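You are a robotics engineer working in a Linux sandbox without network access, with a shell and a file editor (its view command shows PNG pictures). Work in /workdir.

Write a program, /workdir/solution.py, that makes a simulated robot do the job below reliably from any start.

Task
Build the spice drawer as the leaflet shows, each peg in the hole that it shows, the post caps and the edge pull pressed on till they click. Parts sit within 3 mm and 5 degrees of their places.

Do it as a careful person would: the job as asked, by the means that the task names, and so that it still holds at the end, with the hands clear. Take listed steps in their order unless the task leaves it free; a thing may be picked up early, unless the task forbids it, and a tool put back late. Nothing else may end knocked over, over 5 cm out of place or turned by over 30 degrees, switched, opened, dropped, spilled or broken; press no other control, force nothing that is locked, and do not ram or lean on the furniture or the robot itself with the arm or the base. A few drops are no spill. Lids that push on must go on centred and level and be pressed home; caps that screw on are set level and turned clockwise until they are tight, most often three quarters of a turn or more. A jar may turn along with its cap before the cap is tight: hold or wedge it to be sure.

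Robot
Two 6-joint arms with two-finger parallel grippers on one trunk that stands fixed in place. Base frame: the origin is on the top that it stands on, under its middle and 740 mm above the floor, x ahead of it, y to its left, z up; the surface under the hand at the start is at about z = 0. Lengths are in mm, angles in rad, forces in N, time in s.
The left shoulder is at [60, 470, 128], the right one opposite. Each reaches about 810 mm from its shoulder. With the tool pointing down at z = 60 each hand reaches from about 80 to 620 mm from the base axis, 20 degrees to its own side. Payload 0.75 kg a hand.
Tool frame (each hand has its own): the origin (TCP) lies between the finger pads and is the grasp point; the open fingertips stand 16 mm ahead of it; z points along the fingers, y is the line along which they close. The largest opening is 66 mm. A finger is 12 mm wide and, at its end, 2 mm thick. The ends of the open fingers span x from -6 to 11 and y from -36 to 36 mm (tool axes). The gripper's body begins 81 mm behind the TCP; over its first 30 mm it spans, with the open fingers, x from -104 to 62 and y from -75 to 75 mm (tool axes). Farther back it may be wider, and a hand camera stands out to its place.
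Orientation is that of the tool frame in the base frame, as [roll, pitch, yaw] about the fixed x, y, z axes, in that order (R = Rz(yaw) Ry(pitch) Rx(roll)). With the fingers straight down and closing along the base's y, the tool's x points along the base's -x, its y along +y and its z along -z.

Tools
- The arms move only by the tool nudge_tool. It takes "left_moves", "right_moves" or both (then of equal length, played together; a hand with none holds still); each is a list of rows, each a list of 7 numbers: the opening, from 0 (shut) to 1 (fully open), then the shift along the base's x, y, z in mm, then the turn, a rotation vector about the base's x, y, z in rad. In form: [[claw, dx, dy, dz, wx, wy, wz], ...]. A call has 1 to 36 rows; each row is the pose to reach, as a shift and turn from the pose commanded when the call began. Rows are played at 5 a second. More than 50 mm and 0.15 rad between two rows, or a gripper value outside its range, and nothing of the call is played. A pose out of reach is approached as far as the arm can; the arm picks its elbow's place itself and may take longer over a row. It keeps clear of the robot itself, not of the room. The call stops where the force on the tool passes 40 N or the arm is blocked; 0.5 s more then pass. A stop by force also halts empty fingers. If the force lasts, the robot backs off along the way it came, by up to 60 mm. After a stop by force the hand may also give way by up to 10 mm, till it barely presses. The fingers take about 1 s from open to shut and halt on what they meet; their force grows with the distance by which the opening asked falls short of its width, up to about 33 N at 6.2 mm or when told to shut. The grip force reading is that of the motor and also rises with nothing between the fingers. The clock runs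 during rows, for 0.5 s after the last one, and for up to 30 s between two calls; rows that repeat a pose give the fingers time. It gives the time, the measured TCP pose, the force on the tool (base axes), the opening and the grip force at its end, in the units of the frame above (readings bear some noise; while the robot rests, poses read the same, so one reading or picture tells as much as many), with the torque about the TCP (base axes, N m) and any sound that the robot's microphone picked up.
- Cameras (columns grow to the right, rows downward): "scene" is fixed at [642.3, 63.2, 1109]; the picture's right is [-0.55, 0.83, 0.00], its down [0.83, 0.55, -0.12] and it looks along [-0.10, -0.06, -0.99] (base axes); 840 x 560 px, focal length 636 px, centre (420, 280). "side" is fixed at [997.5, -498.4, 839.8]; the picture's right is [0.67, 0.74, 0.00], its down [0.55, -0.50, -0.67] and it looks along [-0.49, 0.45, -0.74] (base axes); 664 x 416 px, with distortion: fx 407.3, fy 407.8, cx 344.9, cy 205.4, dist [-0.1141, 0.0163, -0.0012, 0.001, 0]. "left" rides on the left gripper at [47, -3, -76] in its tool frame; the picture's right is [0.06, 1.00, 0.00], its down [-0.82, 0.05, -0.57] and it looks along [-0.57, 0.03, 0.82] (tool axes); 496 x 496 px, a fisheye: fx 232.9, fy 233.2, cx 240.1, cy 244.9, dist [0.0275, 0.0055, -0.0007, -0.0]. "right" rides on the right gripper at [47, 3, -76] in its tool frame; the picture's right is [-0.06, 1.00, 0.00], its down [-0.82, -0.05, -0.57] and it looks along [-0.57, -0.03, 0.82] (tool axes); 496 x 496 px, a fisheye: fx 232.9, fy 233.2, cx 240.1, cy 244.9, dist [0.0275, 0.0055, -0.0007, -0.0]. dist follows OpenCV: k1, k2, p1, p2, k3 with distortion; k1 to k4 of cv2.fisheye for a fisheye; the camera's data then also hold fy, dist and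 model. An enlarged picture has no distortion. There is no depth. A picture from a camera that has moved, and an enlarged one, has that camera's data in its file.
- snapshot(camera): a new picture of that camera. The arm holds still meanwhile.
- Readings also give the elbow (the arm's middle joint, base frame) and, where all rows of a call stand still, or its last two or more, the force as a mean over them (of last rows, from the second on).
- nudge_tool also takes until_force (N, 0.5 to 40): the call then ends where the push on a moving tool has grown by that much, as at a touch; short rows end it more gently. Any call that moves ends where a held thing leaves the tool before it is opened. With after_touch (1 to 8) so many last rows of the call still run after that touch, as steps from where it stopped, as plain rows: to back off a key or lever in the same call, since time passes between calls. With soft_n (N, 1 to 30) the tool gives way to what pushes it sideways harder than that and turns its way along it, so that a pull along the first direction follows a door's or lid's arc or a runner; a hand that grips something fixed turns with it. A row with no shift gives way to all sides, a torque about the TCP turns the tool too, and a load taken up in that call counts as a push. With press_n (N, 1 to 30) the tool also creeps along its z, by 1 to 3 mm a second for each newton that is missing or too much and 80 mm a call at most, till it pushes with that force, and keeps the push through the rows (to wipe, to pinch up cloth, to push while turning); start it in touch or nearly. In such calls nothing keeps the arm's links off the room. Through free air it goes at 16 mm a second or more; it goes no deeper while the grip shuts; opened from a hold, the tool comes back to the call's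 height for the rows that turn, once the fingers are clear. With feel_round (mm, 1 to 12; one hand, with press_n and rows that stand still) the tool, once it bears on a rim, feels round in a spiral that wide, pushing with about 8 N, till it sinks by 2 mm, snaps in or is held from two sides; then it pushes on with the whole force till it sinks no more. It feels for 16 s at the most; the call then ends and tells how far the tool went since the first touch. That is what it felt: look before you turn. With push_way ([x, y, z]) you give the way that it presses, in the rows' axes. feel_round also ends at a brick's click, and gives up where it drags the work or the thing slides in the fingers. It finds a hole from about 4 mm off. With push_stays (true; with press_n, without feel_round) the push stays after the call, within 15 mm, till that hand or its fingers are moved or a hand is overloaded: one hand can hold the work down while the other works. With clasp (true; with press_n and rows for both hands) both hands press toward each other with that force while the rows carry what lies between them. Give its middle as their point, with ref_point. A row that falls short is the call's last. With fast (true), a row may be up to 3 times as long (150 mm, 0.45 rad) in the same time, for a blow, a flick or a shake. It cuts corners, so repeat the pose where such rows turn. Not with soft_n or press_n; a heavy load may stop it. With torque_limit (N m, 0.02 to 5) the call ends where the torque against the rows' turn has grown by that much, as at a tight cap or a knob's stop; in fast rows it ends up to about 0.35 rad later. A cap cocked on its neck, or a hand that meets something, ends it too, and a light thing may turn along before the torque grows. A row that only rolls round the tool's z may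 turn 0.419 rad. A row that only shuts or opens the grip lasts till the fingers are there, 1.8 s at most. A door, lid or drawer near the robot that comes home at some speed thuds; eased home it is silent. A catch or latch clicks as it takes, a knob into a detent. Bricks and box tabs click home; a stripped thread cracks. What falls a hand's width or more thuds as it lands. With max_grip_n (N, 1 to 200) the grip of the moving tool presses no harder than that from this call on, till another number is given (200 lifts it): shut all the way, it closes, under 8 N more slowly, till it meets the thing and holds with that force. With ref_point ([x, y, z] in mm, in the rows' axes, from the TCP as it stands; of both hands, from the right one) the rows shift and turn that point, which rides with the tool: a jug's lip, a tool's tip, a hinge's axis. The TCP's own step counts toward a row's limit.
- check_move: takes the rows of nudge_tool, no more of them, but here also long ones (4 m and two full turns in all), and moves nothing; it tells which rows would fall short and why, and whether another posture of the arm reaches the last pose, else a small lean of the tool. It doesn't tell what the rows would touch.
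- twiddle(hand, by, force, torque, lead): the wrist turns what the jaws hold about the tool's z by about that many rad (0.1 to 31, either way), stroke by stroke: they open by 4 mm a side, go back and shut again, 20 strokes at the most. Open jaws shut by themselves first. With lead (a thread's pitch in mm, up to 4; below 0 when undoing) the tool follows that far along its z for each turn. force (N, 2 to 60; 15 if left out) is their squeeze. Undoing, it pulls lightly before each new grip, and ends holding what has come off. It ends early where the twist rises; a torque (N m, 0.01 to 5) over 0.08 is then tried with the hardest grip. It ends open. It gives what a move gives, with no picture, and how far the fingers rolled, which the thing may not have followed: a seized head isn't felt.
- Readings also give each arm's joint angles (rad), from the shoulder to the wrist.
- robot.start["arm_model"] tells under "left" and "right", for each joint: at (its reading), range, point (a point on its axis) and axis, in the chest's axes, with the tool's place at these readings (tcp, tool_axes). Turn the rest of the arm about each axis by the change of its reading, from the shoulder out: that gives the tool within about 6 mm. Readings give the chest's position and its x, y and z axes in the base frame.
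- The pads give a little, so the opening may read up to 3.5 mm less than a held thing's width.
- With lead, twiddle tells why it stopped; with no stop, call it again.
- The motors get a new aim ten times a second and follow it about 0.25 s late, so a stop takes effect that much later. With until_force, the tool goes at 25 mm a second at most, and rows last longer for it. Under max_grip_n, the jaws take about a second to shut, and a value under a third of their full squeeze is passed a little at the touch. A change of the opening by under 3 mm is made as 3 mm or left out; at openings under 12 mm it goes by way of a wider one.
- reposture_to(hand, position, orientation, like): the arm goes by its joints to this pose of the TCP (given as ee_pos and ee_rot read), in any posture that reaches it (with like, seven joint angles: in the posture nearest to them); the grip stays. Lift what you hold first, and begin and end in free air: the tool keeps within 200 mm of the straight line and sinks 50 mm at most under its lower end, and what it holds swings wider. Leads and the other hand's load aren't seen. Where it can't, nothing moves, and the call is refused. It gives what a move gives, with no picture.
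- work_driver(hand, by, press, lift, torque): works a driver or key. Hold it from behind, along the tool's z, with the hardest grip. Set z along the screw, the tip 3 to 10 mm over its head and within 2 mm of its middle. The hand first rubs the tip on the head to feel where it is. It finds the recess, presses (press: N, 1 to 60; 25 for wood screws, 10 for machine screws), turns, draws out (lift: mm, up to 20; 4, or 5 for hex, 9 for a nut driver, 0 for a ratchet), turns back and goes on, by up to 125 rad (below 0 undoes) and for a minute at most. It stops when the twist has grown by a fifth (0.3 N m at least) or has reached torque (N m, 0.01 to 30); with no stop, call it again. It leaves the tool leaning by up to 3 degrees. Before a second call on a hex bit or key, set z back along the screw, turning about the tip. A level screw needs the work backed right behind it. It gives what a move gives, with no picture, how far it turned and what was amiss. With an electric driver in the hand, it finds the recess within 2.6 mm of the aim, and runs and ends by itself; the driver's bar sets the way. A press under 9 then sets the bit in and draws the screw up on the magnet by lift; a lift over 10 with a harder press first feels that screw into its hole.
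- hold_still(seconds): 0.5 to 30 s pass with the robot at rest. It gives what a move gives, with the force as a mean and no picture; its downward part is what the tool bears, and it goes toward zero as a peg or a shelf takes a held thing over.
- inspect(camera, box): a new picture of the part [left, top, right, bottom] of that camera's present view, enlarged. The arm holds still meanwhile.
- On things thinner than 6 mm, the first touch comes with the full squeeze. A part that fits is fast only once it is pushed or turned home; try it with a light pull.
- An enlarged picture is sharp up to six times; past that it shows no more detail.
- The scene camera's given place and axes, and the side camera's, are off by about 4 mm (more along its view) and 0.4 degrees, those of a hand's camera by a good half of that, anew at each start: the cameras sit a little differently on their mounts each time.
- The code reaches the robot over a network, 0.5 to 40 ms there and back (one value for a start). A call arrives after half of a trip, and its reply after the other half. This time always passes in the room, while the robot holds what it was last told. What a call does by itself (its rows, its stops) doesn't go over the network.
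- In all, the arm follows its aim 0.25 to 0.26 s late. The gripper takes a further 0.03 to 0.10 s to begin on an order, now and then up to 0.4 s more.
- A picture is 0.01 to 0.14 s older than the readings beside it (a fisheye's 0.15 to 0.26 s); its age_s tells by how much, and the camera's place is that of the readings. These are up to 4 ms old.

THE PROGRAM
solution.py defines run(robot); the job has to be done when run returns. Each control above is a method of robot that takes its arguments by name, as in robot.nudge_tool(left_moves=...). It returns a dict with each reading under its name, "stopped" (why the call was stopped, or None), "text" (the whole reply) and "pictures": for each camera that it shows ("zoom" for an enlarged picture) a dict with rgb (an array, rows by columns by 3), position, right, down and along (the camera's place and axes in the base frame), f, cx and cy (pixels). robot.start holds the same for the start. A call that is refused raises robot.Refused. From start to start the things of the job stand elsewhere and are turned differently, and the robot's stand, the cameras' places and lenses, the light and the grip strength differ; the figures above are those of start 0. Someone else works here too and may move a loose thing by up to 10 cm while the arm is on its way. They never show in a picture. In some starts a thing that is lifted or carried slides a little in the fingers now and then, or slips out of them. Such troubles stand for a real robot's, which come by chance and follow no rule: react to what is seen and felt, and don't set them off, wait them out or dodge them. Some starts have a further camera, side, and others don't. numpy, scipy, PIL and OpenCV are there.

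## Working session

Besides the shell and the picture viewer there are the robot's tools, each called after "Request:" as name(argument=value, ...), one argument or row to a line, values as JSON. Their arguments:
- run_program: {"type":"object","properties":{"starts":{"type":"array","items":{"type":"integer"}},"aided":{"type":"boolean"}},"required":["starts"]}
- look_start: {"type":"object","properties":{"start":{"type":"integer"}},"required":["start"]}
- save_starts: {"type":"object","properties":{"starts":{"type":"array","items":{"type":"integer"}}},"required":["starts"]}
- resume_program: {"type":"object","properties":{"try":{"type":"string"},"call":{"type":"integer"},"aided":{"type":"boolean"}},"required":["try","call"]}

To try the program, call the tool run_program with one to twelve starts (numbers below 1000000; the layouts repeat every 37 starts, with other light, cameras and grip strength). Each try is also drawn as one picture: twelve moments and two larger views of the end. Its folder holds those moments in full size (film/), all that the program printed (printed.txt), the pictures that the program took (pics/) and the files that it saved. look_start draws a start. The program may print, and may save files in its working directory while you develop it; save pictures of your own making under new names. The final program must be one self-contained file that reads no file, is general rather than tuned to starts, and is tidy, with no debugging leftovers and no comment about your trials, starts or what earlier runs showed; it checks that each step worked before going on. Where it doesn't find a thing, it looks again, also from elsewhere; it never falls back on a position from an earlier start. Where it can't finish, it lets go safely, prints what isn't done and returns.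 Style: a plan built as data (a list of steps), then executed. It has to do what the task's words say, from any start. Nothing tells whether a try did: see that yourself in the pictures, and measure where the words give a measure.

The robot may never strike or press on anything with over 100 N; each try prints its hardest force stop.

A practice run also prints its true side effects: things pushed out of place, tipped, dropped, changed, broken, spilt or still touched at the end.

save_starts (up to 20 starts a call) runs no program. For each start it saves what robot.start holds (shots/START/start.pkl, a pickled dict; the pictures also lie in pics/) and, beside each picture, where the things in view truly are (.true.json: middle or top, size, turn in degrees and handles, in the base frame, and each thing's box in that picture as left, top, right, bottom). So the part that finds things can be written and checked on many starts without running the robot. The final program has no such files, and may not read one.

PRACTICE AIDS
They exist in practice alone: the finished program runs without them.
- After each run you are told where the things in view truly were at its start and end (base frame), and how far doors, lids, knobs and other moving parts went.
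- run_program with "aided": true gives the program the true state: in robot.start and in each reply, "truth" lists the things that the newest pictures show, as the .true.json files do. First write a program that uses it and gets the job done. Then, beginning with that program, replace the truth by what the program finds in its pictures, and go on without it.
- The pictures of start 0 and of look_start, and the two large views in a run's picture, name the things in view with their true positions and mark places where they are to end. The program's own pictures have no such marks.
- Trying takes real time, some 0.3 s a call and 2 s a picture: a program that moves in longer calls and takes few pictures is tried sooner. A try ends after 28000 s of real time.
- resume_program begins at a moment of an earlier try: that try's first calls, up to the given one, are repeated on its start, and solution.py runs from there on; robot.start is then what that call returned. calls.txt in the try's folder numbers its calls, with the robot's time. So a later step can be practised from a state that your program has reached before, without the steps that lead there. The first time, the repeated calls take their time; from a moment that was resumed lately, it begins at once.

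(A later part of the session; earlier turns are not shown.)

```bash
cd /workdir; cat src/geo.py src/cam.py src/shapes.py
```

```text
import itertools
import re
from dataclasses import dataclass

import cv2
import numpy as np
from scipy.spatial.transform import Rotation

# ---------------------------------------------------------------- poses (4 x 4 matrices; most helpers also take stacks)

UP = np.array([0.0, 0.0, 1.0])
DEG = np.pi / 180
SAME = np.eye(4)


def norm(v):
    return np.linalg.norm(v, axis=-1)


def unit(v):
    return np.asarray(v, float) / max(norm(v), 1e-9)


def ramp(value, low, high):
    return np.clip((value - low) / (high - low), 0, 1)


def turn(vector):
    return cv2.Rodrigues(np.asarray(vector, float))[0]


def turn_vector(R):
    return Rotation.from_matrix(R).as_rotvec()


def pose(p=(0, 0, 0), R=np.eye(3)):
    T = np.zeros(np.broadcast_shapes(np.shape(p)[:-1], np.shape(R)[:-2]) + (4, 4))
    T[..., :3, :3], T[..., :3, 3], T[..., 3, 3] = R, p, 1
    return T


def about(axis, angle):
    i, j = (axis + 1) % 3, (axis + 2) % 3
    T = np.tile(SAME, np.shape(angle) + (1, 1))
    T[..., i, i] = T[..., j, j] = np.cos(angle)
    T[..., j, i], T[..., i, j] = np.sin(angle), -np.sin(angle)
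    return T


def rot_x(angle):
    return about(0, angle)


def rot_y(angle):
    return about(1, angle)


def rot_z(angle):
    return about(2, angle)


def at(x, y, z=0.0, degrees=0.0):
    return pose((x, y, z)) @ rot_z(degrees * DEG)


def inv(T):
    R = np.swapaxes(T[..., :3, :3], -1, -2)
    return pose(-(R @ T[..., :3, 3:])[..., 0], R)


def squared_up(T):
    u, _, vt = np.linalg.svd(T[:3, :3])
    return pose(T[:3, 3], u @ vt)


def apply(T, points):
    return np.asarray(points, float) @ T[:3, :3].T + T[:3, 3]


def shifted(T, d):
    return pose(T[..., :3, 3] + d, T[..., :3, :3])


def turned_about(T, point, vector):
    return pose(point) @ pose(R=turn(vector)) @ pose(-np.asarray(point)) @ T


def small_pose(d):
    return pose(d[:3], turn(d[3:]))


def as_vector(T):
    return np.r_[T[:3, 3], turn_vector(T[:3, :3])]


def yaw_of(T):
    return np.arctan2(T[1, 0], T[0, 0])


def gap(A, B):
    """Distance and angle between two poses."""
    return norm(A[:3, 3] - B[:3, 3]), norm(turn_vector(A[:3, :3].T @ B[:3, :3]))


def blend(A, B, s):
    w = turn_vector(B[:3, :3] @ A[:3, :3].T)
    return pose(A[:3, 3] + s * (B[:3, 3] - A[:3, 3]), turn(s * w) @ A[:3, :3])


def tool_pose(point, heading, pitch):
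    """The tool at a point, leaning from straight down by pitch so that it points along heading."""
    return pose(point) @ rot_z(heading) @ rot_y(np.pi - np.asarray(pitch))


# ---------------------------------------------------------------- arm kinematics

SIDE = {"left": 1, "right": -1}
SHOULDER = {hand: np.array([60.0, 470.0 * side, 128.0]) for hand, side in SIDE.items()}
UPPER_ARM, FOREARM, HAND_LENGTH, ELBOW_SET = np.hypot(300, 59.55), 300.0, 199.7, np.arctan2(59.55, 300)
JOINT_LOW = np.array([-3.0, -1.75, 0.25, -3.0, 0.05, -3.0])
JOINT_HIGH = np.array([3.0, 1.2, 3.05, 3.0, 2.15, 3.0])


def arm_frames(hand, q):
    """The frames of the six joints; the last is that of the tool."""
    waist = pose(SHOULDER[hand]) @ rot_z(q[..., 0])
    upper = waist @ rot_y(q[..., 1] + ELBOW_SET)
    elbow = upper @ at(0, 0, UPPER_ARM) @ rot_y(q[..., 2] - ELBOW_SET)
    fore = elbow @ at(0, 0, FOREARM) @ rot_z(q[..., 3])
    wrist = fore @ rot_y(q[..., 4])
    return waist, upper, elbow, fore, wrist, wrist @ at(0, 0, HAND_LENGTH) @ rot_z(q[..., 5])


def forward(hand, q):
    return arm_frames(hand, q)[-1]


def joints(hand, T):
    """Joint angles for a tool pose, with the wrist bent downward; a pose too far away gives the straight arm."""
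    d = T[..., :3, 3] - HAND_LENGTH * T[..., :3, 2] - SHOULDER[hand]
    waist = np.arctan2(d[..., 1], d[..., 0])
    bend = np.arccos(np.clip((norm(d) ** 2 - UPPER_ARM ** 2 - FOREARM ** 2) / (2 * UPPER_ARM * FOREARM), -1, 1))
    upper = np.arctan2(norm(d[..., :2]), d[..., 2]) - np.arctan2(FOREARM * np.sin(bend), UPPER_ARM + FOREARM * np.cos(bend))
    W = rot_y(-upper - bend) @ rot_z(-waist) @ T
    return np.stack([waist, upper - ELBOW_SET, bend + ELBOW_SET, np.arctan2(W[..., 1, 2], W[..., 0, 2]),
                     np.arccos(np.clip(W[..., 2, 2], -1, 1)), np.arctan2(W[..., 2, 1], -W[..., 2, 0])], -1)


def awkwardness(q):
    """Grows as a posture nears the straight arm, the straight wrist or a joint's stop; infinite where it is of no use."""
    room = np.stack([q[..., 2] - 0.6, 2.95 - q[..., 2], 1.15 - q[..., 1], q[..., 1] + 1.5, q[..., 4] - 0.3, 2.07 - q[..., 4],
                     (2.4 - np.abs(q[..., 3])) / 3, 2.9 - np.abs(q[..., 5]), 1.9 - np.abs(q[..., 0])], -1)
    cost = (ramp(room, np.array([0.5, 0.3, 0.2, 0.3, 0.5, 0.2, 0.5, 0.3, 0.3]), 0) ** 2 * [4, 2, 1, 1, 2, 1, 2, 1, 1]).sum(-1)
    return np.where(room.min(-1) > 0, cost, np.inf)


def jacobian(hand, q):
    """Shift and turn of the tool, in base axes, for each joint."""
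    frames = arm_frames(hand, q)
    tip = frames[-1][:3, 3]
    axes = [F[:3, k] for F, k in zip(frames, (2, 1, 1, 2, 1, 2))]
    return np.array([np.r_[np.cross(a, tip - F[:3, 3]), a] for a, F in zip(axes, frames)]).T


# ---------------------------------------------------------------- pictures

class View:
    """One picture with its lens; T is the pose given for its camera (x right, y down, z ahead)."""

    def __init__(self, picture):
        self.rgb = np.ascontiguousarray(picture["rgb"][..., :3])
        self.f, self.cx, self.cy = picture["f"], picture["cx"], picture["cy"]
        self.fy = picture.get("fy", self.f)
        self.fisheye = picture.get("model") == "fisheye"
        self.dist = np.asarray(picture["dist"], float) if "dist" in picture else None
        self.T = squared_up(pose(picture["position"], np.array([picture[k] for k in ("right", "down", "along")], float).T))
        self.height, self.width = self.rgb.shape[:2]
        self.cache = {}

    def project(self, X):
        """Pixel indices of points given in the camera's frame."""
        X = np.asarray(X, float)
        if self.fisheye:
            r = np.maximum(np.hypot(X[..., 0], X[..., 1]), 1e-9)
            a = np.arctan2(r, X[..., 2])
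            k = self.dist
            s = a * (1 + a ** 2 * (k[0] + a ** 2 * (k[1] + a ** 2 * (k[2] + a ** 2 * k[3])))) / r
            x, y = X[..., 0] * s, X[..., 1] * s
        else:
            z = np.maximum(X[..., 2], 1e-3)
            x, y = X[..., 0] / z, X[..., 1] / z
            if self.dist is not None:
                k1, k2, p1, p2, k3 = self.dist
                r2 = np.minimum(x * x + y * y, 2.0)
                s = 1 + r2 * (k1 + r2 * (k2 + r2 * k3))
                x, y = x * s + 2 * p1 * x * y + p2 * (r2 + 2 * x * x), y * s + p1 * (r2 + 2 * y * y) + 2 * p2 * x * y
        return np.stack([self.f * x + self.cx - 0.5, self.fy * y + self.cy - 0.5], -1)

    def rays(self, uv):
        """Directions, in the camera's frame, of pixel indices."""
        uv = np.asarray(uv, float)
        x, y = (uv[..., 0] + 0.5 - self.cx) / self.f, (uv[..., 1] + 0.5 - self.cy) / self.fy
        if not self.fisheye:
            return np.stack([x, y, np.ones_like(x)], -1)
        r = np.maximum(np.hypot(x, y), 1e-9)
        a, k = r.copy(), self.dist
        for _ in range(6):
            a = r / (1 + a ** 2 * (k[0] + a ** 2 * (k[1] + a ** 2 * (k[2] + a ** 2 * k[3]))))
        return np.stack([x / r * np.sin(a), y / r * np.sin(a), np.cos(a)], -1)

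    def inside(self, uv, margin=0):
        ok = ((uv[..., 0] >= margin) & (uv[..., 0] <= self.width - 1 - margin)
              & (uv[..., 1] >= margin) & (uv[..., 1] <= self.height - 1 - margin))
        if self.fisheye:
            ok &= np.hypot(uv[..., 0] - self.cx, uv[..., 1] - self.cy) < 1.04 * self.f - margin
        return ok

    def smooth(self, sigma):
        """The picture blurred, on a scale on which steps in dark and in light parts weigh alike."""
        if sigma not in self.cache:
            self.cache[sigma] = cv2.GaussianBlur(np.log(self.rgb.astype(np.float32) + 25), (0, 0), sigma)
        return self.cache[sigma]

    @property
    def tint(self):
        """Red and blue against green, and lightness, all as logarithms."""
        if "tint" not in self.cache:
            light = np.log(cv2.GaussianBlur(self.rgb, (0, 0), 0.8).astype(np.float32) + 4)
            self.cache["tint"] = np.stack([light[..., 0] - light[..., 1], light[..., 2] - light[..., 1], light[..., 1]], -1)
        return self.cache["tint"]

    def on_level(self, camera, uv, z):
        """The point at height z that a pixel shows."""
        ray = camera[:3, :3] @ self.rays(uv)
        return camera[:3, 3] + ray * (z - camera[2, 3]) / min(ray[2], -1e-6)

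    def box_round(self, camera, points, most=6.0):
        """The box to enlarge so as to see the points."""
        uv = self.project(apply(inv(camera), points))
        size = np.array([self.width, self.height], float)
        half = size / 2 * np.clip(1.15 * (np.ptp(uv, axis=0) / size).max(), 1 / most, 1)
        middle = np.clip((uv.min(0) + uv.max(0)) / 2, half, size - half)
        return np.r_[middle - half, middle + half]


def sample(image, uv):
    """Values of an image at pixel indices of any shape."""
    flat = np.asarray(uv, np.float32).reshape(-1, 2)
    count = len(flat)
    flat = np.vstack([flat, np.zeros((-count % 512 or (512 if count == 0 else 0), 2), np.float32)]).reshape(-1, 512, 2)
    out = cv2.remap(image, flat, None, cv2.INTER_LINEAR, borderMode=cv2.BORDER_REPLICATE)
    return out.reshape((-1,) + image.shape[2:])[:count].reshape(np.shape(uv)[:-1] + image.shape[2:])


def plan_view(view, camera, frame, xs, ys, z=0.0):
    """The plane at height z of a frame as a map: rows follow xs, columns follow ys."""
    grid = np.stack(np.broadcast_arrays(xs[:, None], ys[None, :], z), -1)
    uv = view.project(apply(inv(camera) @ frame, grid))
    return sample(view.rgb, uv), view.inside(uv)


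# ---------------------------------------------------------------- shapes

def box(x0, x1, y0, y1, z0, z1):
    return [[min(x0, x1), min(y0, y1), min(z0, z1)], [max(x0, x1), max(y0, y1), max(z0, z1)]]


def square(half, z0, z1, x=0.0, y=0.0):
    return box(x - half, x + half, y - half, y + half, z0, z1)


def corners_of(b):
    return np.array([(x, y, z) for x in np.array(b)[:, 0] for y in np.array(b)[:, 1] for z in np.array(b)[:, 2]])


class Blocks:
    """Boxes in space, for clearance: their poses (in a stack of n, or stacks of such) and half sizes."""

    def __init__(self, T, half):
        self.T, self.half = T, half

    @classmethod
    def of(cls, boxes, margin=0.0):
        boxes = np.array(boxes, float).reshape(-1, 2, 3)
        return cls(pose(boxes.mean(1)), (boxes[:, 1] - boxes[:, 0]) / 2 + margin)

    @classmethod
    def joined(cls, parts):
        return cls(np.concatenate([p.T for p in parts], -3), np.concatenate([p.half for p in parts]))

    def at(self, T, margin=0.0):
        return Blocks(T[..., None, :, :] @ self.T, self.half + margin)

    def clearance(self, fixed, most=10.0):
        """For each stack, the least distance to the fixed blocks (a lower bound, counted up to most)."""
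        stacks = self.T.reshape((-1, len(self.half), 4, 4))
        least, back, radius = np.full(len(stacks), most), inv(fixed.T), norm(self.half)
        for first in range(0, len(stacks), 200):
            T = stacks[first:first + 200]
            centres = (T[..., :, 3].reshape(-1, 4) @ back[:, :3].reshape(-1, 4).T).reshape(len(T), len(radius), -1, 3)
            k, i, j = np.nonzero(norm(np.maximum(np.abs(centres) - fixed.half, 0)) < radius[:, None] + most)
            R, t, a, b = back[j, :3, :3] @ T[k, i, :3, :3], centres[k, i, j], fixed.half[j], self.half[i]
            A, one, two = np.abs(R), [1, 2, 0], [2, 0, 1]
            faces = np.maximum((np.abs(t) - a - (A * b[:, None]).sum(2)).max(1),
                               (np.abs((R * t[..., None]).sum(1)) - b - (A * a[..., None]).sum(1)).max(1))
            edges = (np.abs(t[:, two, None] * R[:, one] - t[:, one, None] * R[:, two]) - a[:, one, None] * A[:, two]
                     - a[:, two, None] * A[:, one] - b[:, None, one] * A[..., two] - b[:, None, two] * A[..., one] - 1e-3)
            np.minimum.at(least, first + k, np.maximum(faces, (edges / np.sqrt(1 + 1e-9 - R ** 2)).max((1, 2))))
        return least.reshape(self.T.shape[:-3])


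class Shape:
    """A solid of boxes and upright rods (radius, z0, z1), with round (x, y, z, r) and square (x, y, z, half) holes."""

    def __init__(self, boxes=(), rods=(), round_holes=(), square_holes=(), spacing=1.0, floor=-np.inf):
        self.boxes, self.rods = np.array(boxes, float).reshape(-1, 2, 3), list(rods)
        self.spacing, self.floor = spacing, floor
        lines = [self._box_edges()]
        for x, y, z, r in list(round_holes) + [(0, 0, z, r) for r, z0, z1 in rods for z in (z0, z1)]:
            a = np.arange(0, 2 * np.pi, min(spacing / r, 0.4))
            lines.append((np.c_[x + r * np.cos(a), y + r * np.sin(a), z + 0 * a], np.c_[-np.sin(a), np.cos(a), 0 * a]))
        for x, y, z, h in square_holes:
            t = np.linspace(-0.8 * h, 0.8 * h, max(5, int(2 * h / spacing)))
            for k in range(4):
                R = rot_z(k * np.pi / 2)[:3, :3]
                lines.append((np.c_[t, h + 0 * t, 0 * t] @ R.T + [x, y, z], np.tile(R[:, 0], (len(t), 1))))
        P, D = (np.vstack(p) for p in zip(*lines))
        self.points, self.directions = P[P[:, 2] > floor], D[P[:, 2] > floor]
        solids = np.array(list(self.boxes) + [square(r, z0, z1) for r, z0, z1 in rods])
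        self.blocks, self.bounds = Blocks.of(solids), np.array([solids.min((0, 1)), solids.max((0, 1))])
        ring = np.exp(1j * np.arange(12) * np.pi / 6)
        self.hulls = [corners_of(b) for b in self.boxes]
        self.hulls += [np.array([(r * p.real, r * p.imag, z) for p in ring for z in (z0, z1)]) for r, z0, z1 in rods]
        self.corners, self.middle = np.vstack(self.hulls), self.bounds.mean(0)
        self.weight = 7e-6 * np.prod(2 * self.blocks.half, 1).sum()

    def contains(self, P):
        inside = ((P[:, None] > self.boxes[:, 0]) & (P[:, None] < self.boxes[:, 1])).all(2).any(1)
        for r, z0, z1 in self.rods:
            inside |= (np.hypot(P[:, 0], P[:, 1]) < r) & (P[:, 2] > z0) & (P[:, 2] < z1)
        return inside

    def _box_edges(self):
        points, directions, E = [np.zeros((0, 3))], [np.zeros((0, 3))], np.eye(3)
        for corners in self.boxes:
            for k in range(3):
                i, j = (k + 1) % 3, (k + 2) % 3
                count = max(1, int((corners[1, k] - corners[0, k]) / self.spacing))
                t = corners[0, k] + (np.arange(count) + 0.5) / count * (corners[1, k] - corners[0, k])
                for a in corners[:, i]:
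                    for b in corners[:, j]:
                        P = t[:, None] * E[k] + a * E[i] + b * E[j]
                        filled = sum(self.contains(P + 0.02 * (s * E[i] + u * E[j])).astype(int) for s in (-1, 1) for u in (-1, 1))
                        points.append(P[filled == 1])
                        directions.append(np.tile(E[k], ((filled == 1).sum(), 1)))
        return np.vstack(points), np.vstack(directions)

    def edges(self, eye):
        """Points on the edges, and on the rods' outlines as seen from eye, with their directions and spacing."""
        P, D = [self.points], [self.directions]
        for r, z0, z1 in self.rods:
            z = np.arange(max(z0, self.floor) + 0.5, z1, self.spacing)
            spread = np.arccos(min(1.0, r / max(np.hypot(eye[0], eye[1]), 1e-6)))
            for a in np.arctan2(eye[1], eye[0]) + np.array([-spread, spread]):
                P.append(np.c_[r * np.cos(a) + 0 * z, r * np.sin(a) + 0 * z, z])
                D.append(np.tile(UP, (len(z), 1)))
        return np.vstack(P), np.vstack(D), np.full(sum(map(len, P)), self.spacing)

    def hides(self, eye, P):
        """Which points the shape hides from eye."""
        d = P - eye
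        d[np.abs(d) < 1e-9] = 1e-9
        hidden = np.zeros(len(P), bool)

        def crosses(boxes, d):
            a, b = (boxes[None, :, 0] + 0.03 - eye) / d[:, None], (boxes[None, :, 1] - 0.03 - eye) / d[:, None]
            return (np.maximum(np.minimum(a, b).max(2), 0) < np.minimum(np.maximum(a, b).min(2), 1)).any(1)

        near = crosses(self.bounds[None], d)
        d = d[near]
        if len(d):
            hit = crosses(self.boxes, d) if len(self.boxes) else np.zeros(len(d), bool)
            for r, z0, z1 in self.rods:
                a, b = (d[:, :2] ** 2).sum(1), d[:, :2] @ eye[:2]
                root = np.sqrt(np.maximum(b * b - a * (eye[:2] @ eye[:2] - (r - 0.05) ** 2), 0))
                s, u = (z0 + 0.03 - eye[2]) / d[:, 2], (z1 - 0.03 - eye[2]) / d[:, 2]
                hit |= np.maximum((-b - root) / a, np.maximum(np.minimum(s, u), 0)) < np.minimum((-b + root) / a, np.minimum(np.maximum(s, u), 1))
            hidden[near] = hit
        return hidden


class Group:
    """Shapes that move as one, each at its pose in the group's frame."""

    def __init__(self, members):
        self.members = [(shape, T, inv(T)) for shape, T in members]
        self.hulls = [apply(T, hull) for shape, T in members for hull in shape.hulls]
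        self.corners = np.vstack(self.hulls)
        self.middle = (self.corners.min(0) + self.corners.max(0)) / 2

    def edges(self, eye):
        parts = [(T, *shape.edges(apply(back, eye))) for shape, T, back in self.members]
        return (np.vstack([apply(T, P) for T, P, _, _ in parts]), np.vstack([D @ T[:3, :3].T for T, _, D, _ in parts]),
                np.concatenate([spacing for _, _, _, spacing in parts]))

    def hides(self, eye, P):
        return np.any([shape.hides(apply(back, eye), apply(back, P)) for shape, _, back in self.members], 0)


class Lines:
    """Straight edges that hide nothing."""

    def __init__(self, segments):
        self.points = np.vstack([np.linspace(a, b, int(norm(np.subtract(b, a)) / 0.5)) for a, b in segments])
        self.directions = np.vstack([np.tile(unit(np.subtract(b, a)), (int(norm(np.subtract(b, a)) / 0.5), 1)) for a, b in segments])

    def edges(self, eye):
        return self.points, self.directions, np.full(len(self.points), 0.5)

    def hides(self, eye, P):
        return np.zeros(len(P), bool)


def panel(length, height, ribs=()):
    return Shape([box(-length / 2, length / 2, -3, 3, 0, height)] + rib_pairs(ribs, 3))


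def rib_pairs(places, face):
    return [box(x + d - 2, x + d + 2, face, face + 5, 0.5, RIB_HEIGHT) for x in places for d in (-5.5, 5.5)]


RIB_HEIGHT, POST_HEIGHT, NOTCH_HEIGHT = 52.0, 80.0, 67.5
BOARD_TOP, TRAY_TOP, RACK_TOP = 22.0, 19.0, 9.0
SOCKETS = [(x, y) for x in (-108, 108) for y in (-128, 128)]
HOLES = [(x, y) for x in (-66, -22, 22, 66) for y in (30, 64, 98)]
TRAY_ROW = (-81, -27, 27, 81)
RACK_SLOTS = [(-150, 8.7)] + [(x, 3.6) for x in (-100, -50, 0, 50, 100)]

BOTTOM = Shape([box(-120, 120, -140, 140, -14, 0)], round_holes=[(x, y, 0, 4.75) for x, y in HOLES],
               square_holes=[(x, y, 0, 6.3) for x, y in SOCKETS], floor=-0.5)
TRAY = Shape([box(-135, 135, -110, 110, -14, 0)], round_holes=[(-30, y, 0, 4.75) for y in TRAY_ROW], floor=-0.5)
RACK = Shape([box(-175, 125, -110, 110, -9, 0)] + [box(x + s * half, x + s * (half + 8), y - 19.6, y + 19.6, 0, 19.6)
                                                    for x, half in RACK_SLOTS for y in (-75, 75) for s in (-1, 1)], floor=-0.5)
LEAFLET = Shape([box(-3, 0, -210, 210, 0, 300)], spacing=2.0)
PEG = Shape(rods=[(9, 0, 53.7), (7.6, 53.7, 55), (4.5, -11.6, 0)], spacing=0.5)
POST = Shape([box(-5, 11, -11, 5, 0, 80), box(-11, -5, -11, -3.5, 0, 80), box(-11, -3.5, 3.5, 11, 0, 80), box(3.5, 11, 5, 11, 0, 80),
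              square(5.7, -13.7, 0)], spacing=0.5)
CAP = Shape([square(14, -8, 3.9)], spacing=0.5)
PULL = Shape([box(-11.4, 30.6, -40, 40, 0, 2.5), box(-11.4, -8.4, -40, 40, -9, 0), box(8.4, 11.4, -40, 40, -9, 0),
              box(27.6, 30.6, -40, 40, -5, 0)], spacing=0.5)
FRONT = Shape([box(-116.5, 116.5, -8, 8, 0, NOTCH_HEIGHT), box(-116.5, -41, -8, 8, NOTCH_HEIGHT, 70), box(41, 116.5, -8, 8, NOTCH_HEIGHT, 70),
               box(-122.5, 122.5, -3, 3, 0, 65)] + rib_pairs([0], 8))
BACK, RIBBED, PLAIN = panel(245, 70, [0]), panel(205, 70, [-35, 35]), panel(205, 70)
LONG, SHORT = panel(204, 54, [-37.5, 32.5]), panel(121, 54)
```

```bash
cd /workdir; cat src/fit.py src/find.py src/kinds.py
```

```text
# ---------------------------------------------------------------- fitting shapes to pictures

class Body:
    """A shape at a pose. sigma, if given, frees the pose in a fit: its spread along and about the axes of pivot."""

    def __init__(self, shape, T, sigma=None, used=True, pivot=SAME, riding=False):
        self.shape, self.T, self.used, self.pivot, self.riding = shape, squared_up(T), used, squared_up(pivot), riding
        self.sigma = None if sigma is None else np.r_[sigma[:3], np.array(sigma[3:]) * DEG]
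        self.score, self.count, self.spread = 0.0, 0, None

    def moved(self, d):
        return squared_up(self.T @ self.pivot @ small_pose(d) @ inv(self.pivot))

    def offset(self, start):
        return as_vector(inv(start @ self.pivot) @ self.T @ self.pivot)


class Sight:
    """Pictures from one camera pose and the bodies in them. A riding body's pose is in the camera's frame."""

    def __init__(self, views, camera, bodies):
        self.views, self.camera, self.bodies = views, camera, bodies

    def in_camera(self, body):
        return body.T if body.riding else inv(self.camera.T) @ body.T

    def outline(self, body, view, spacing=4.0):
        """The body's edge points that this view should show, and their directions, in the body's frame."""
        C = self.in_camera(body)
        P, D, pitch = body.shape.edges(inv(C)[:3, 3])
        X = apply(C, P)
        uv = view.project(X)
        along = np.linalg.norm(view.project(X + 0.5 * D @ C[:3, :3].T) - uv, axis=1) * 2
        keep = view.inside(uv, 4) & (X[:, 2] > 10) & (along * np.linalg.norm(X, axis=1) > 0.15 * view.f)
        keep &= (np.arange(len(P)) * 0.618034) % 1 < along * pitch / spacing
        P, D, X = P[keep], D[keep], X[keep]
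        seen = np.ones(len(P), bool)
        for other in self.bodies:
            B = inv(self.in_camera(other))
            if seen.any():
                seen[seen] = ~other.shape.hides(B[:3, 3], apply(B, X[seen]))
        return P[seen], D[seen]

    def normals(self, body, view, P, D):
        C = self.in_camera(body)
        X = apply(C, P)
        uv = view.project(X)
        t = view.project(X + 0.2 * D @ C[:3, :3].T) - uv
        t /= np.maximum(np.linalg.norm(t, axis=1, keepdims=True), 1e-9)
        return X, uv, np.c_[-t[:, 1], t[:, 0]]

    @staticmethod
    def steps(view, uv, n, reach):
        """For each point the three clearest steps in colour across its edge: offsets in pixels and strengths."""
        s = np.arange(-reach - 2, reach + 2.1, 0.5 if reach < 5 else 1.0)
        t = np.c_[n[:, 1], -n[:, 0]]
        spots = uv[:, None, None] + s[None, :, None, None] * n[:, None, None] + np.array([-2, 0, 2])[None, None, :, None] * t[:, None, None]
        profile = sample(view.smooth(0.9), spots).mean(2)
        k = int(round(1 / (s[1] - s[0])))
        g = np.linalg.norm(profile[:, 2 * k:] - profile[:, :-2 * k], axis=2)
        a, b, c = g[:, :-2], g[:, 1:-1], g[:, 2:]
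        peak = np.where((b > a) & (b >= c), b, 0)
        place = s[k + 1:-k - 1] + (s[1] - s[0]) * 0.5 * (a - c) / np.minimum(a - 2 * b + c, -1e-9) * (peak > 0)
        best = np.argsort(-peak, 1)[:, :3]
        return np.take_along_axis(place, best, 1), np.take_along_axis(peak, best, 1)

    def refine(self, reaches=(10, 6, 3, 2), starts=None):
        """Moves the free poses till the edges lie on the steps in the pictures; gives the share that does."""
        free = [b for b in [self.camera] + self.bodies if b.sigma is not None]
        starts = starts or [b.T.copy() for b in free]
        slot = {id(b): slice(6 * i, 6 * i + 6) for i, b in enumerate(free)}
        used = [b for b in self.bodies if b.used]
        prior = np.concatenate([1 / b.sigma ** 2 for b in free]) if free else np.zeros(0)
        H = np.diag(prior)
        for reach in reaches:
            matches = []
            for body in used:
                for view in self.views:
                    P, D = self.outline(body, view)
                    if len(P):
                        _, uv, n = self.normals(body, view, P, D)
                        matches.append((body, view, P, uv, n) + self.steps(view, uv, n, reach))
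            for width in (0.6 * reach, 0.45 * reach, 0.35 * reach) if free else ():
                H = np.diag(prior)
                g = -prior * np.concatenate([b.offset(s) for b, s in zip(free, starts)])
                for body, view, P, uv, n, place, strength in matches:
                    C = self.in_camera(body)
                    X = apply(C, P)
                    now = view.project(X)
                    miss = place - ((now - uv) * n).sum(1)[:, None]
                    like = np.clip((strength - FAINT) / (CLEAR - FAINT), 0, 1) * (1 + np.minimum(strength, 0.3)) / (1 + (miss / width) ** 2) ** 2
                    pick = like.argmax(1)[:, None]
                    w, r = np.take_along_axis(like, pick, 1)[:, 0] / EDGE_NOISE ** 2, np.take_along_axis(miss, pick, 1)[:, 0]
                    G = np.stack([((view.project(X + 0.05 * e) - now) * n).sum(1) / 0.05 for e in np.eye(3)], 1)
                    J = np.zeros((len(P), len(prior)))
                    if id(body) in slot:
                        A = G @ (C @ body.pivot)[:3, :3]
                        J[:, slot[id(body)]] = np.c_[A, np.cross(apply(inv(body.pivot), P), A)]
                    if id(self.camera) in slot and not body.riding:
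                        J[:, slot[id(self.camera)]] = -np.c_[G, np.cross(X, G)]
                    H += (J.T * w) @ J
                    g += (J.T * w) @ r
                step = np.linalg.solve(H, g)
                for b in free:
                    b.T = b.moved(step[slot[id(b)]])
        covariance = np.linalg.inv(H) if free else None
        for b in free:
            b.spread = covariance[slot[id(b)], slot[id(b)]]
        return self.rate()

    def rate(self):
        """Gives each body the share of its edge points that lie on a step, and returns that share over all."""
        good = total = 0
        for body in [b for b in self.bodies if b.used]:
            hits = np.zeros(0)
            for view in self.views:
                P, D = self.outline(body, view)
                if len(P):
                    place, strength = self.steps(view, *self.normals(body, view, P, D)[1:], 3)
                    hits = np.r_[hits, (np.clip((strength - FAINT) / (CLEAR - FAINT), 0, 1) * np.exp(-(place / 1.5) ** 2)).max(1)]
            body.score, body.count = (hits.mean() if len(hits) else 0.0), len(hits)
            good, total = good + hits.sum(), total + len(hits)
        return good / max(total, 1)

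    def search(self, mover, offsets, view, bodies, slack=2, keep=3, apart=1.0):
        """The few poses of mover, out of many offsets from its pose, at which the bodies' edges lie best on the picture's."""
        X, bins = [], []
        for body in bodies:
            P, D = self.outline(body, view, 6.0)
            x, _, n = self.normals(body, view, P, D)
            X.append(x)
            bins.append(np.round(np.arctan2(n[:, 1], n[:, 0]) / (np.pi / 8)).astype(int) % 8)
        X, bins = np.vstack(X), np.concatenate(bins)
        if len(X) < 8:
            return []
        some = np.linspace(0, len(X) - 1, min(len(X), 260)).astype(int)
        X, bins, maps = X[some], bins[some], edge_maps(view, slack)
        R, t = Rotation.from_rotvec(offsets[:, 3:]).as_matrix(), offsets[:, :3]
        F = mover.pivot if mover is self.camera else self.in_camera(mover) @ mover.pivot
        Y = apply(inv(F), X)
        score = np.zeros(len(offsets))
        for i in range(0, len(offsets), 1500):
            r, d = R[i:i + 1500], t[i:i + 1500, None]
            Z = (Y - d) @ r if mover is self.camera else Y @ r.transpose(0, 2, 1) + d
            uv = np.round(view.project(apply(F, Z))).astype(int)
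            value = maps[bins, np.clip(uv[..., 1], 0, view.height - 1), np.clip(uv[..., 0], 0, view.width - 1)]
            score[i:i + 1500] = np.where(view.inside(uv), value, 0.15).mean(1)
        scale = np.maximum(np.abs(offsets).max(0), 1e-9)
        score *= 1 - 0.08 * ((offsets / scale) ** 2).max(1)
        found, centre = [], view.project(X[::10])
        for i in np.argsort(-score)[:300]:
            Z = (Y[::10] - t[i]) @ R[i] if mover is self.camera else Y[::10] @ R[i].T + t[i]
            flow = view.project(apply(F, Z)) - centre
            if all(np.abs(flow - other).max() > apart * (3 * slack + 2) for _, other in found):
                found.append((mover.moved(offsets[i]), flow))
                if len(found) == keep:
                    break
        return [T for T, _ in found]

    def best_of(self, mover, poses, reaches=(8, 4, 2)):
        """Refines from each of the poses for mover and keeps the best outcome."""
        free = [b for b in [self.camera] + self.bodies if b.sigma is not None]
        starts, best = [b.T.copy() for b in free], None
        for T in poses or [mover.T]:
            for b, s in zip(free, starts):
                b.T = s.copy()
            mover.T = T.copy()
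            share = self.refine(reaches, starts)
            if best is None or share > best[0]:
                best = share, [(b.T, b.spread) for b in free]
        for b, (T, spread) in zip(free, best[1]):
            b.T, b.spread = T, spread
        self.rate()
        return best[0]

    def only(self, mover, bodies, poses):
        """As best_of, but freeing the mover alone and going by these bodies alone; its own pose is tried too."""
        everything = [self.camera] + self.bodies
        before = [(b.sigma, b.used) for b in everything]
        for b in everything:
            b.sigma, b.used = b.sigma if b is mover else None, b in bodies
        share = self.best_of(mover, poses + [mover.T], (5, 3, 2))
        for b, state in zip(everything, before):
            b.sigma, b.used = state
        return share


FAINT, CLEAR, EDGE_NOISE = 0.02, 0.07, 2.0


def edge_maps(view, slack):
    """For eight directions, how clear an edge facing that way is within slack pixels of each pixel."""
    key = ("edges", slack)
    if key not in view.cache:
        image = view.smooth(1.1)
        gx, gy = cv2.Sobel(image, cv2.CV_32F, 1, 0, ksize=1), cv2.Sobel(image, cv2.CV_32F, 0, 1, ksize=1)
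        xx, xy, yy = (gx * gx).sum(2), (gx * gy).sum(2), (gy * gy).sum(2)
        disc = cv2.getStructuringElement(cv2.MORPH_ELLIPSE, (2 * slack + 1, 2 * slack + 1))
        maps = []
        for a in np.arange(8) * np.pi / 8:
            c, s = np.float32(np.cos(a)), np.float32(np.sin(a))
            across = np.sqrt(np.maximum(c * c * xx + 2 * c * s * xy + s * s * yy, 0))
            along = np.sqrt(np.maximum(s * s * xx - 2 * c * s * xy + c * c * yy, 0))
            clear = np.clip((across - 2 * along - FAINT) / (1.5 * CLEAR), 0, 1)
            maps.append(cv2.GaussianBlur(cv2.dilate(clear, disc), (0, 0), 0.4 * slack + 0.3))
        view.cache[key] = np.array(maps)
    return view.cache[key]


def offset_grid(*axes):
    """All offsets on a grid; each axis is 0 or (reach, step), in mm for the first three and degrees for the rest."""
    ticks = [np.zeros(1) if a == 0 else np.arange(-np.ceil(a[0] / a[1]), np.ceil(a[0] / a[1]) + 0.5) * a[1] for a in axes]
    return np.stack(np.meshgrid(*ticks), -1).reshape(-1, 6) * [1, 1, 1, DEG, DEG, DEG]


# ---------------------------------------------------------------- finding things in a whole picture

def likeness(tint, colour):
    """How much each pixel, with its tint taken against that of the drawer bottom, looks like a colour."""
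    red, blue, light = tint[..., 0], tint[..., 1], tint[..., 2]
    shade = np.minimum(light, 0)
    if colour == "green":
        return ramp(-red, 0.3, 0.5)
    if colour == "oak":
        return ramp(red + 0.09 * shade, 0.02, 0.07) * ramp(light, -1.3, -0.9)
    if colour in ("yellow", "brass"):
        return ramp(0.13 * shade - blue, *((0.08, 0.16) if colour == "yellow" else (0.25, 0.4)))
    plain = ramp(blue - red, 0.15, 0.3) * ramp(red, -0.4, -0.3)
    return plain * (ramp(-light, 0.7, 1.0) if colour == "black" else ramp(light, -1.3, -0.9))


def wood_tint(view, camera, board):
    P = [(x, y, 0) for x in range(-90, 91, 10) for y in range(-110, 111, 10)]
    uv = view.project(apply(inv(camera) @ board, P))
    return np.median(sample(view.tint, uv[view.inside(uv)]), 0)


def paint(canvas, view, camera, shape, T, origin=(0, 0), value=1):
    for hull in shape.hulls:
        X = apply(inv(camera) @ T, hull)
        if X[:, 2].min() > 1:
            uv = np.clip(view.project(X) - origin, -2e4, 2e4)
            cv2.fillConvexPoly(canvas, np.round(cv2.convexHull(uv.astype(np.float32)) * 16).astype(np.int32), value, shift=4)
    return canvas


def spot(view, camera, like, shape, stances, keep=6, step=110.0, level=lambda place: 0.0):
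    """The poses, best first, at which the shape's silhouette covers what looks like it and its surroundings don't."""
    margin = max(view.width, view.height)
    like = np.pad(like.astype(np.float32) - 0.3, margin)
    found, back = [], inv(camera)
    for seed in [np.array([x, y, 0.0]) for x in np.arange(150, 760, step) for y in np.arange(-605, 610, step)]:
        X = apply(back, seed + apply(stances[0], shape.middle) * UP)
        if X[2] < 40 or not view.inside(view.project(X), -20):
            continue
        scale = view.f / np.linalg.norm(X)
        reach, rim = int(0.65 * step * scale) + 2, int(4 * scale) + 2
        for stance in stances:
            T = shifted(stance, seed - apply(stance, shape.middle) * [1, 1, 0])
            uv = view.project(apply(back @ T, shape.corners))
            low, high = np.floor(uv.min(0)).astype(int) - rim - 1, np.ceil(uv.max(0)).astype(int) + rim + 2
            a, b = low - reach + margin, high + reach + margin
            if a.min() < 0 or b[0] > like.shape[1] or b[1] > like.shape[0]:
                continue
            window = like[a[1]:b[1], a[0]:b[0]]
            inner = paint(np.zeros((high - low)[::-1], np.uint8), view, camera, shape, T, low)
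            if (window > 0.2).sum() < 0.25 * inner.sum():
                continue
            outer = cv2.dilate(inner, np.ones((2 * rim + 1,) * 2, np.uint8)) - inner
            match = cv2.matchTemplate(window, (inner / max(inner.sum(), 1) - outer / max(outer.sum(), 1)).astype(np.float32), cv2.TM_CCORR)
            _, score, _, peak = cv2.minMaxLoc(match)
            middle = apply(T, shape.middle)
            pixel = view.project(apply(back, middle)) + peak - reach
            floor = level(view.on_level(camera, pixel, middle[2]))
            found.append((score, shifted(T, view.on_level(camera, pixel, middle[2] + floor) - middle)))
    chosen = []
    for score, T in sorted(found, key=lambda f: -f[0]):
        if all(np.abs(apply(T, shape.corners) - apply(other, shape.corners)).max() > 25 for _, other in chosen):
            chosen.append((score, T))
            if len(chosen) == keep:
                break
    return chosen


def turned(rests, degrees):
    return [rot_z(a * DEG) @ rest for rest in rests for a in degrees]


def spot_board(view, camera):
    """The rough pose of the drawer bottom, from its pattern of holes, and how well that pattern shows."""
    xs, ys = np.arange(50, 900, 2.0), np.arange(-600, 600, 2.0)
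    plan, seen = plan_view(view, camera, SAME, xs, ys, BOARD_TOP)
    grey = np.log(plan.sum(2, dtype=np.float32) + 60)
    darker = cv2.morphologyEx(grey, cv2.MORPH_BLACKHAT, cv2.getStructuringElement(cv2.MORPH_ELLIPSE, (11, 11)))
    spots = np.clip(cv2.GaussianBlur(darker, (0, 0), 1.0), 0, 0.35) * seen
    between = [(x + 22, y) for x, y in HOLES] + [(x, y - 17) for x, y in HOLES]
    marks = [(x, y, 1.0) for x, y in HOLES] + [(x, y, 1.5) for x, y in SOCKETS] + [(x, y, -0.6) for x, y in between]
    best, m = (-1.0, None), 90
    for yaw in np.arange(-60, 61, 1.5) * DEG:
        score = np.zeros((len(xs) - 2 * m, len(ys) - 2 * m), np.float32)
        for x, y, weight in marks:
            i, j = np.round(rot_z(yaw)[:2, :2] @ [x, y] / 2).astype(int) + m
            score += weight * spots[i:i + score.shape[0], j:j + score.shape[1]]
        i, j = np.unravel_index(score.argmax(), score.shape)
        if score[i, j] > best[0]:
            best = score[i, j], at(xs[i + m], ys[j + m], BOARD_TOP, yaw / DEG)
    return best[1], best[0] / (18 * 0.35)


def read_drawing(view, camera, leaflet):
    """The holes in which the leaflet's view from above shows pegs, or None if it can't be made out."""
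    step, scale = 0.3, 0.264
    sheet = leaflet @ rot_y(np.pi / 2)
    downs, acrosses = np.arange(-120, 20, step), np.arange(40, 220, step)
    flat = np.log(plan_view(view, camera, sheet, downs, acrosses)[0].astype(np.float32) + 4)
    light = cv2.blur(flat.mean(2), (13, 13))
    offsets = np.round(np.array(SOCKETS) * scale / step).astype(int)
    m = np.abs(offsets).max() + 10
    darkest = np.max([light[m + i:i - m, m + j:j - m] for i, j in offsets], 0)
    middle = np.array(np.unravel_index(darkest.argmin(), darkest.shape)) + m
    caps = []
    for i, j in middle + offsets:
        near = cv2.blur(flat.mean(2), (19, 19))[i - 9:i + 10, j - 9:j + 10]
        caps.append(np.array(np.unravel_index(near.argmin(), near.shape)) + [i - 9, j - 9])
    warp = cv2.getPerspectiveTransform(np.float32(SOCKETS), np.float32(caps))
    cells = cv2.perspectiveTransform(np.float32([HOLES]), warp)[0]
    green = sample(cv2.GaussianBlur(flat[..., 1] - flat[..., 0], (0, 0), 2.5), cells[:, ::-1])
    order = np.argsort(-green)
    if green[order[3]] - green[order[4]] < 0.15:
        return None
    return [HOLES[i] for i in sorted(order[:4])]


# ---------------------------------------------------------------- the hand and the ways to hold each kind of part

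FINGER_SLICES = (0, 5, 11, 19, 32, 55, 97)
HAND_BODY = [box(-20, 33, -75, 75, -112, -81), box(36, 64, -18, 18, -100, -74), box(-104, -60, -25, 25, -145, -85),
             box(-30, 35, -40, 40, -225, -112)]
LINKS = [Shape(boxes, spacing=1e3) for boxes in ([square(22, 0, 300), box(-30, 80, -52, 52, 270, 330)],
                                                 [box(-25, 25, -50, 50, -25, 55), box(-20, 20, -27, 27, 55, 200)], [box(-25, 25, -40, 40, -110, 22)])]
HAND_CAMERA = np.array([47.0, 0.0, -76.0])
PAD = np.array([(x, 0, z) for x in (-5, -2.5, 0, 2.5, 5) for z in np.arange(-5, 16, 2.5)])
PAD_MIDDLE = at(0, 0, 6)
OPEN_FINGERS = Lines([line for s in (-1, 1) for line in [((8, s * 36.6, 15), (14.7, s * 46.2, -14)), ((-4.4, s * 34.3, 14), (-11.8, s * 34.3, -30)),
                                                         ((-3, s * 34.1, 16), (5, s * 32.5, 16))]])


def finger_boxes(opening, closing=None):
    """The two tapering fingers in the tool's frame; with closing, all the room that they sweep as they shut to that width."""
    inner = (opening if closing is None else closing) / 2
    return [box(-6 - 0.145 * far, 6 + 0.3 * far, s * inner, s * (opening / 2 + min(2.5 + 0.33 * far, 26)), 16 - far, 16 - near)
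            for s in (-1, 1) for near, far in zip(FINGER_SLICES, FINGER_SLICES[1:])]


def hand_blocks(opening, closing=None, margin=4.0):
    return Blocks.joined([Blocks.of(finger_boxes(opening, closing)), Blocks.of(HAND_BODY, margin)])


def link_poses(hand, q):
    _, upper, elbow, fore, _, _ = arm_frames(hand, q)
    return upper @ rot_y(-ELBOW_SET), elbow, fore


def link_blocks(hand, q):
    return Blocks.joined([shape.blocks.at(T) for shape, T in zip(LINKS, link_poses(hand, q))])


@dataclass
class Faces:
    """Two opposite faces to grip: the middle plane (x and z of frame), its outline, and where on it the pads may lie."""
    frame: np.ndarray
    width: float
    outline: tuple
    xs: tuple
    zs: tuple
    least_cover: float = 0.55


class Kind:
    """A kind of thing: its shape and colour, the turns that leave it the same, its grips, and the noses that go in first."""

    def __init__(self, name, shape, colour=None, faces=(), turns=1, lever=40.0, noses=((0, 0, -15),), margin=0.0):
        self.name, self.shape, self.colour, self.faces, self.lever, self.margin = name, shape, colour, faces, lever, margin
        self.turns, self.noses = rot_z(np.arange(turns) * 2 * np.pi / turns), np.array(noses, float)
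        self._grips = None

    def blindness(self):
        """A cost for each grip with which the hand's camera can't see past the fingers to any of the noses."""
        back = inv(self.grips[0])
        rays = self.noses @ back[:, :3, :3].transpose(0, 2, 1) + back[:, None, :3, 3] - HAND_CAMERA
        angle = np.arctan2(-rays[..., 0], rays[..., 2]) / DEG
        return 2 * (ramp(angle, 15, 27) + ramp(angle, -12, -24)).min(1)

    @property
    def grips(self):
        """Tool poses in the part's frame, with the width of each grip and a cost for its weakness."""
        if self._grips is None:
            self._grips = [np.concatenate(column) for column in zip(*map(self._grips_on, self.faces))]
        return self._grips

    def _grips_on(self, faces):
        x, z, angle, roll = (a.ravel() for a in np.meshgrid(faces.xs, faces.zs, np.arange(-180, 180, 7.5) * DEG, (0, np.pi)))
        G = pose(np.c_[x, 0 * x, z]) @ rot_y(angle) @ rot_z(roll) @ inv(PAD_MIDDLE)
        P = G[:, None, :3, 3] + PAD @ G[:, :3, :3].transpose(0, 2, 1)
        x0, x1, z0, z1 = faces.outline
        cover = ((P[..., 0] > x0) & (P[..., 0] < x1) & (P[..., 2] > z0) & (P[..., 2] < z1)).mean(1)
        G, cover = faces.frame @ G[cover >= faces.least_cover], cover[cover >= faces.least_cover]
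        hand = hand_blocks(faces.width + 20, faces.width + 1.6)
        hand.half = hand.half + [2, 0, 0]
        free = hand.at(G).clearance(self.shape.blocks, 1.0) > 0
        off_centre = norm((G @ PAD_MIDDLE)[:, :3, 3] - self.shape.middle)
        return G[free], np.full(free.sum(), faces.width), (2 * (1 - cover) ** 2 + (off_centre / self.lever) ** 2)[free]


def panel_kind(name, shape, colour, turns=1, thickness=6.0, more=()):
    length, height = shape.boxes[0, 1, [0, 2]]
    xs = np.arange(-12 * ((length - 14) // 12), length - 13, 12)
    return Kind(name, shape, colour, [Faces(SAME, thickness, (-length, length, 0, height), xs, (height - 20, height - 13, height - 7, 12)), *more],
                turns, lever=60.0, noses=[(-length, 0, 0), (length, 0, 0)])


QUARTER = rot_z(np.pi / 2)
PEG_KIND = Kind("peg", PEG, "green", [Faces(SAME, 18, (-9, 9, 0, 55), [0], range(10, 51, 8), 0.7)], turns=24)
POST_KIND = Kind("post", POST, "grey", [Faces(F, 22, (-11, 11, 0, 80), [0], range(12, 73, 10), 0.8) for F in (SAME, QUARTER)], lever=50.0)
CAP_KIND = Kind("cap", CAP, "black", [Faces(SAME, 28, (-14, 14, -8, 4), np.arange(-16, 17, 2), (2, 4, 6), 0.25)], turns=4, lever=25.0,
                noses=[(0, 0, -25)])
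PULL_KIND = Kind("edge pull", PULL, "brass", [Faces(at(9.6, 0) @ QUARTER, 42, (-40, 40, -5, 2.5), range(-32, 33, 8), (0, 2, 4), 0.25)],
                 noses=[(0, -40, -15), (0, 40, -15)])
FRONT_KIND = panel_kind("oak front panel", FRONT, "oak", thickness=16.0,
                        more=[Faces(at(0, 10.5) @ QUARTER, 15, (-2.5, 2.5, 0, RIB_HEIGHT), (8.5, 9.5), (27, 35, 43), 0.1)])
BACK_KIND = panel_kind("back panel", BACK, "grey")
RIBBED_KIND = panel_kind("ribbed side panel", RIBBED, "grey")
PLAIN_KIND = panel_kind("plain side panel", PLAIN, "grey", turns=2)
LONG_KIND = panel_kind("long divider", LONG, "yellow")
SHORT_KIND = panel_kind("short divider", SHORT, "yellow", turns=2)
RIBBED_KINDS = (FRONT_KIND, BACK_KIND, RIBBED_KIND, LONG_KIND)
BOTTOM_KIND, TRAY_KIND, RACK_KIND = Kind("drawer bottom", BOTTOM), Kind("tray", TRAY), Kind("rack", RACK)
LEAFLET_KIND = Kind("leaflet", LEAFLET, "grey", margin=8.0)
```

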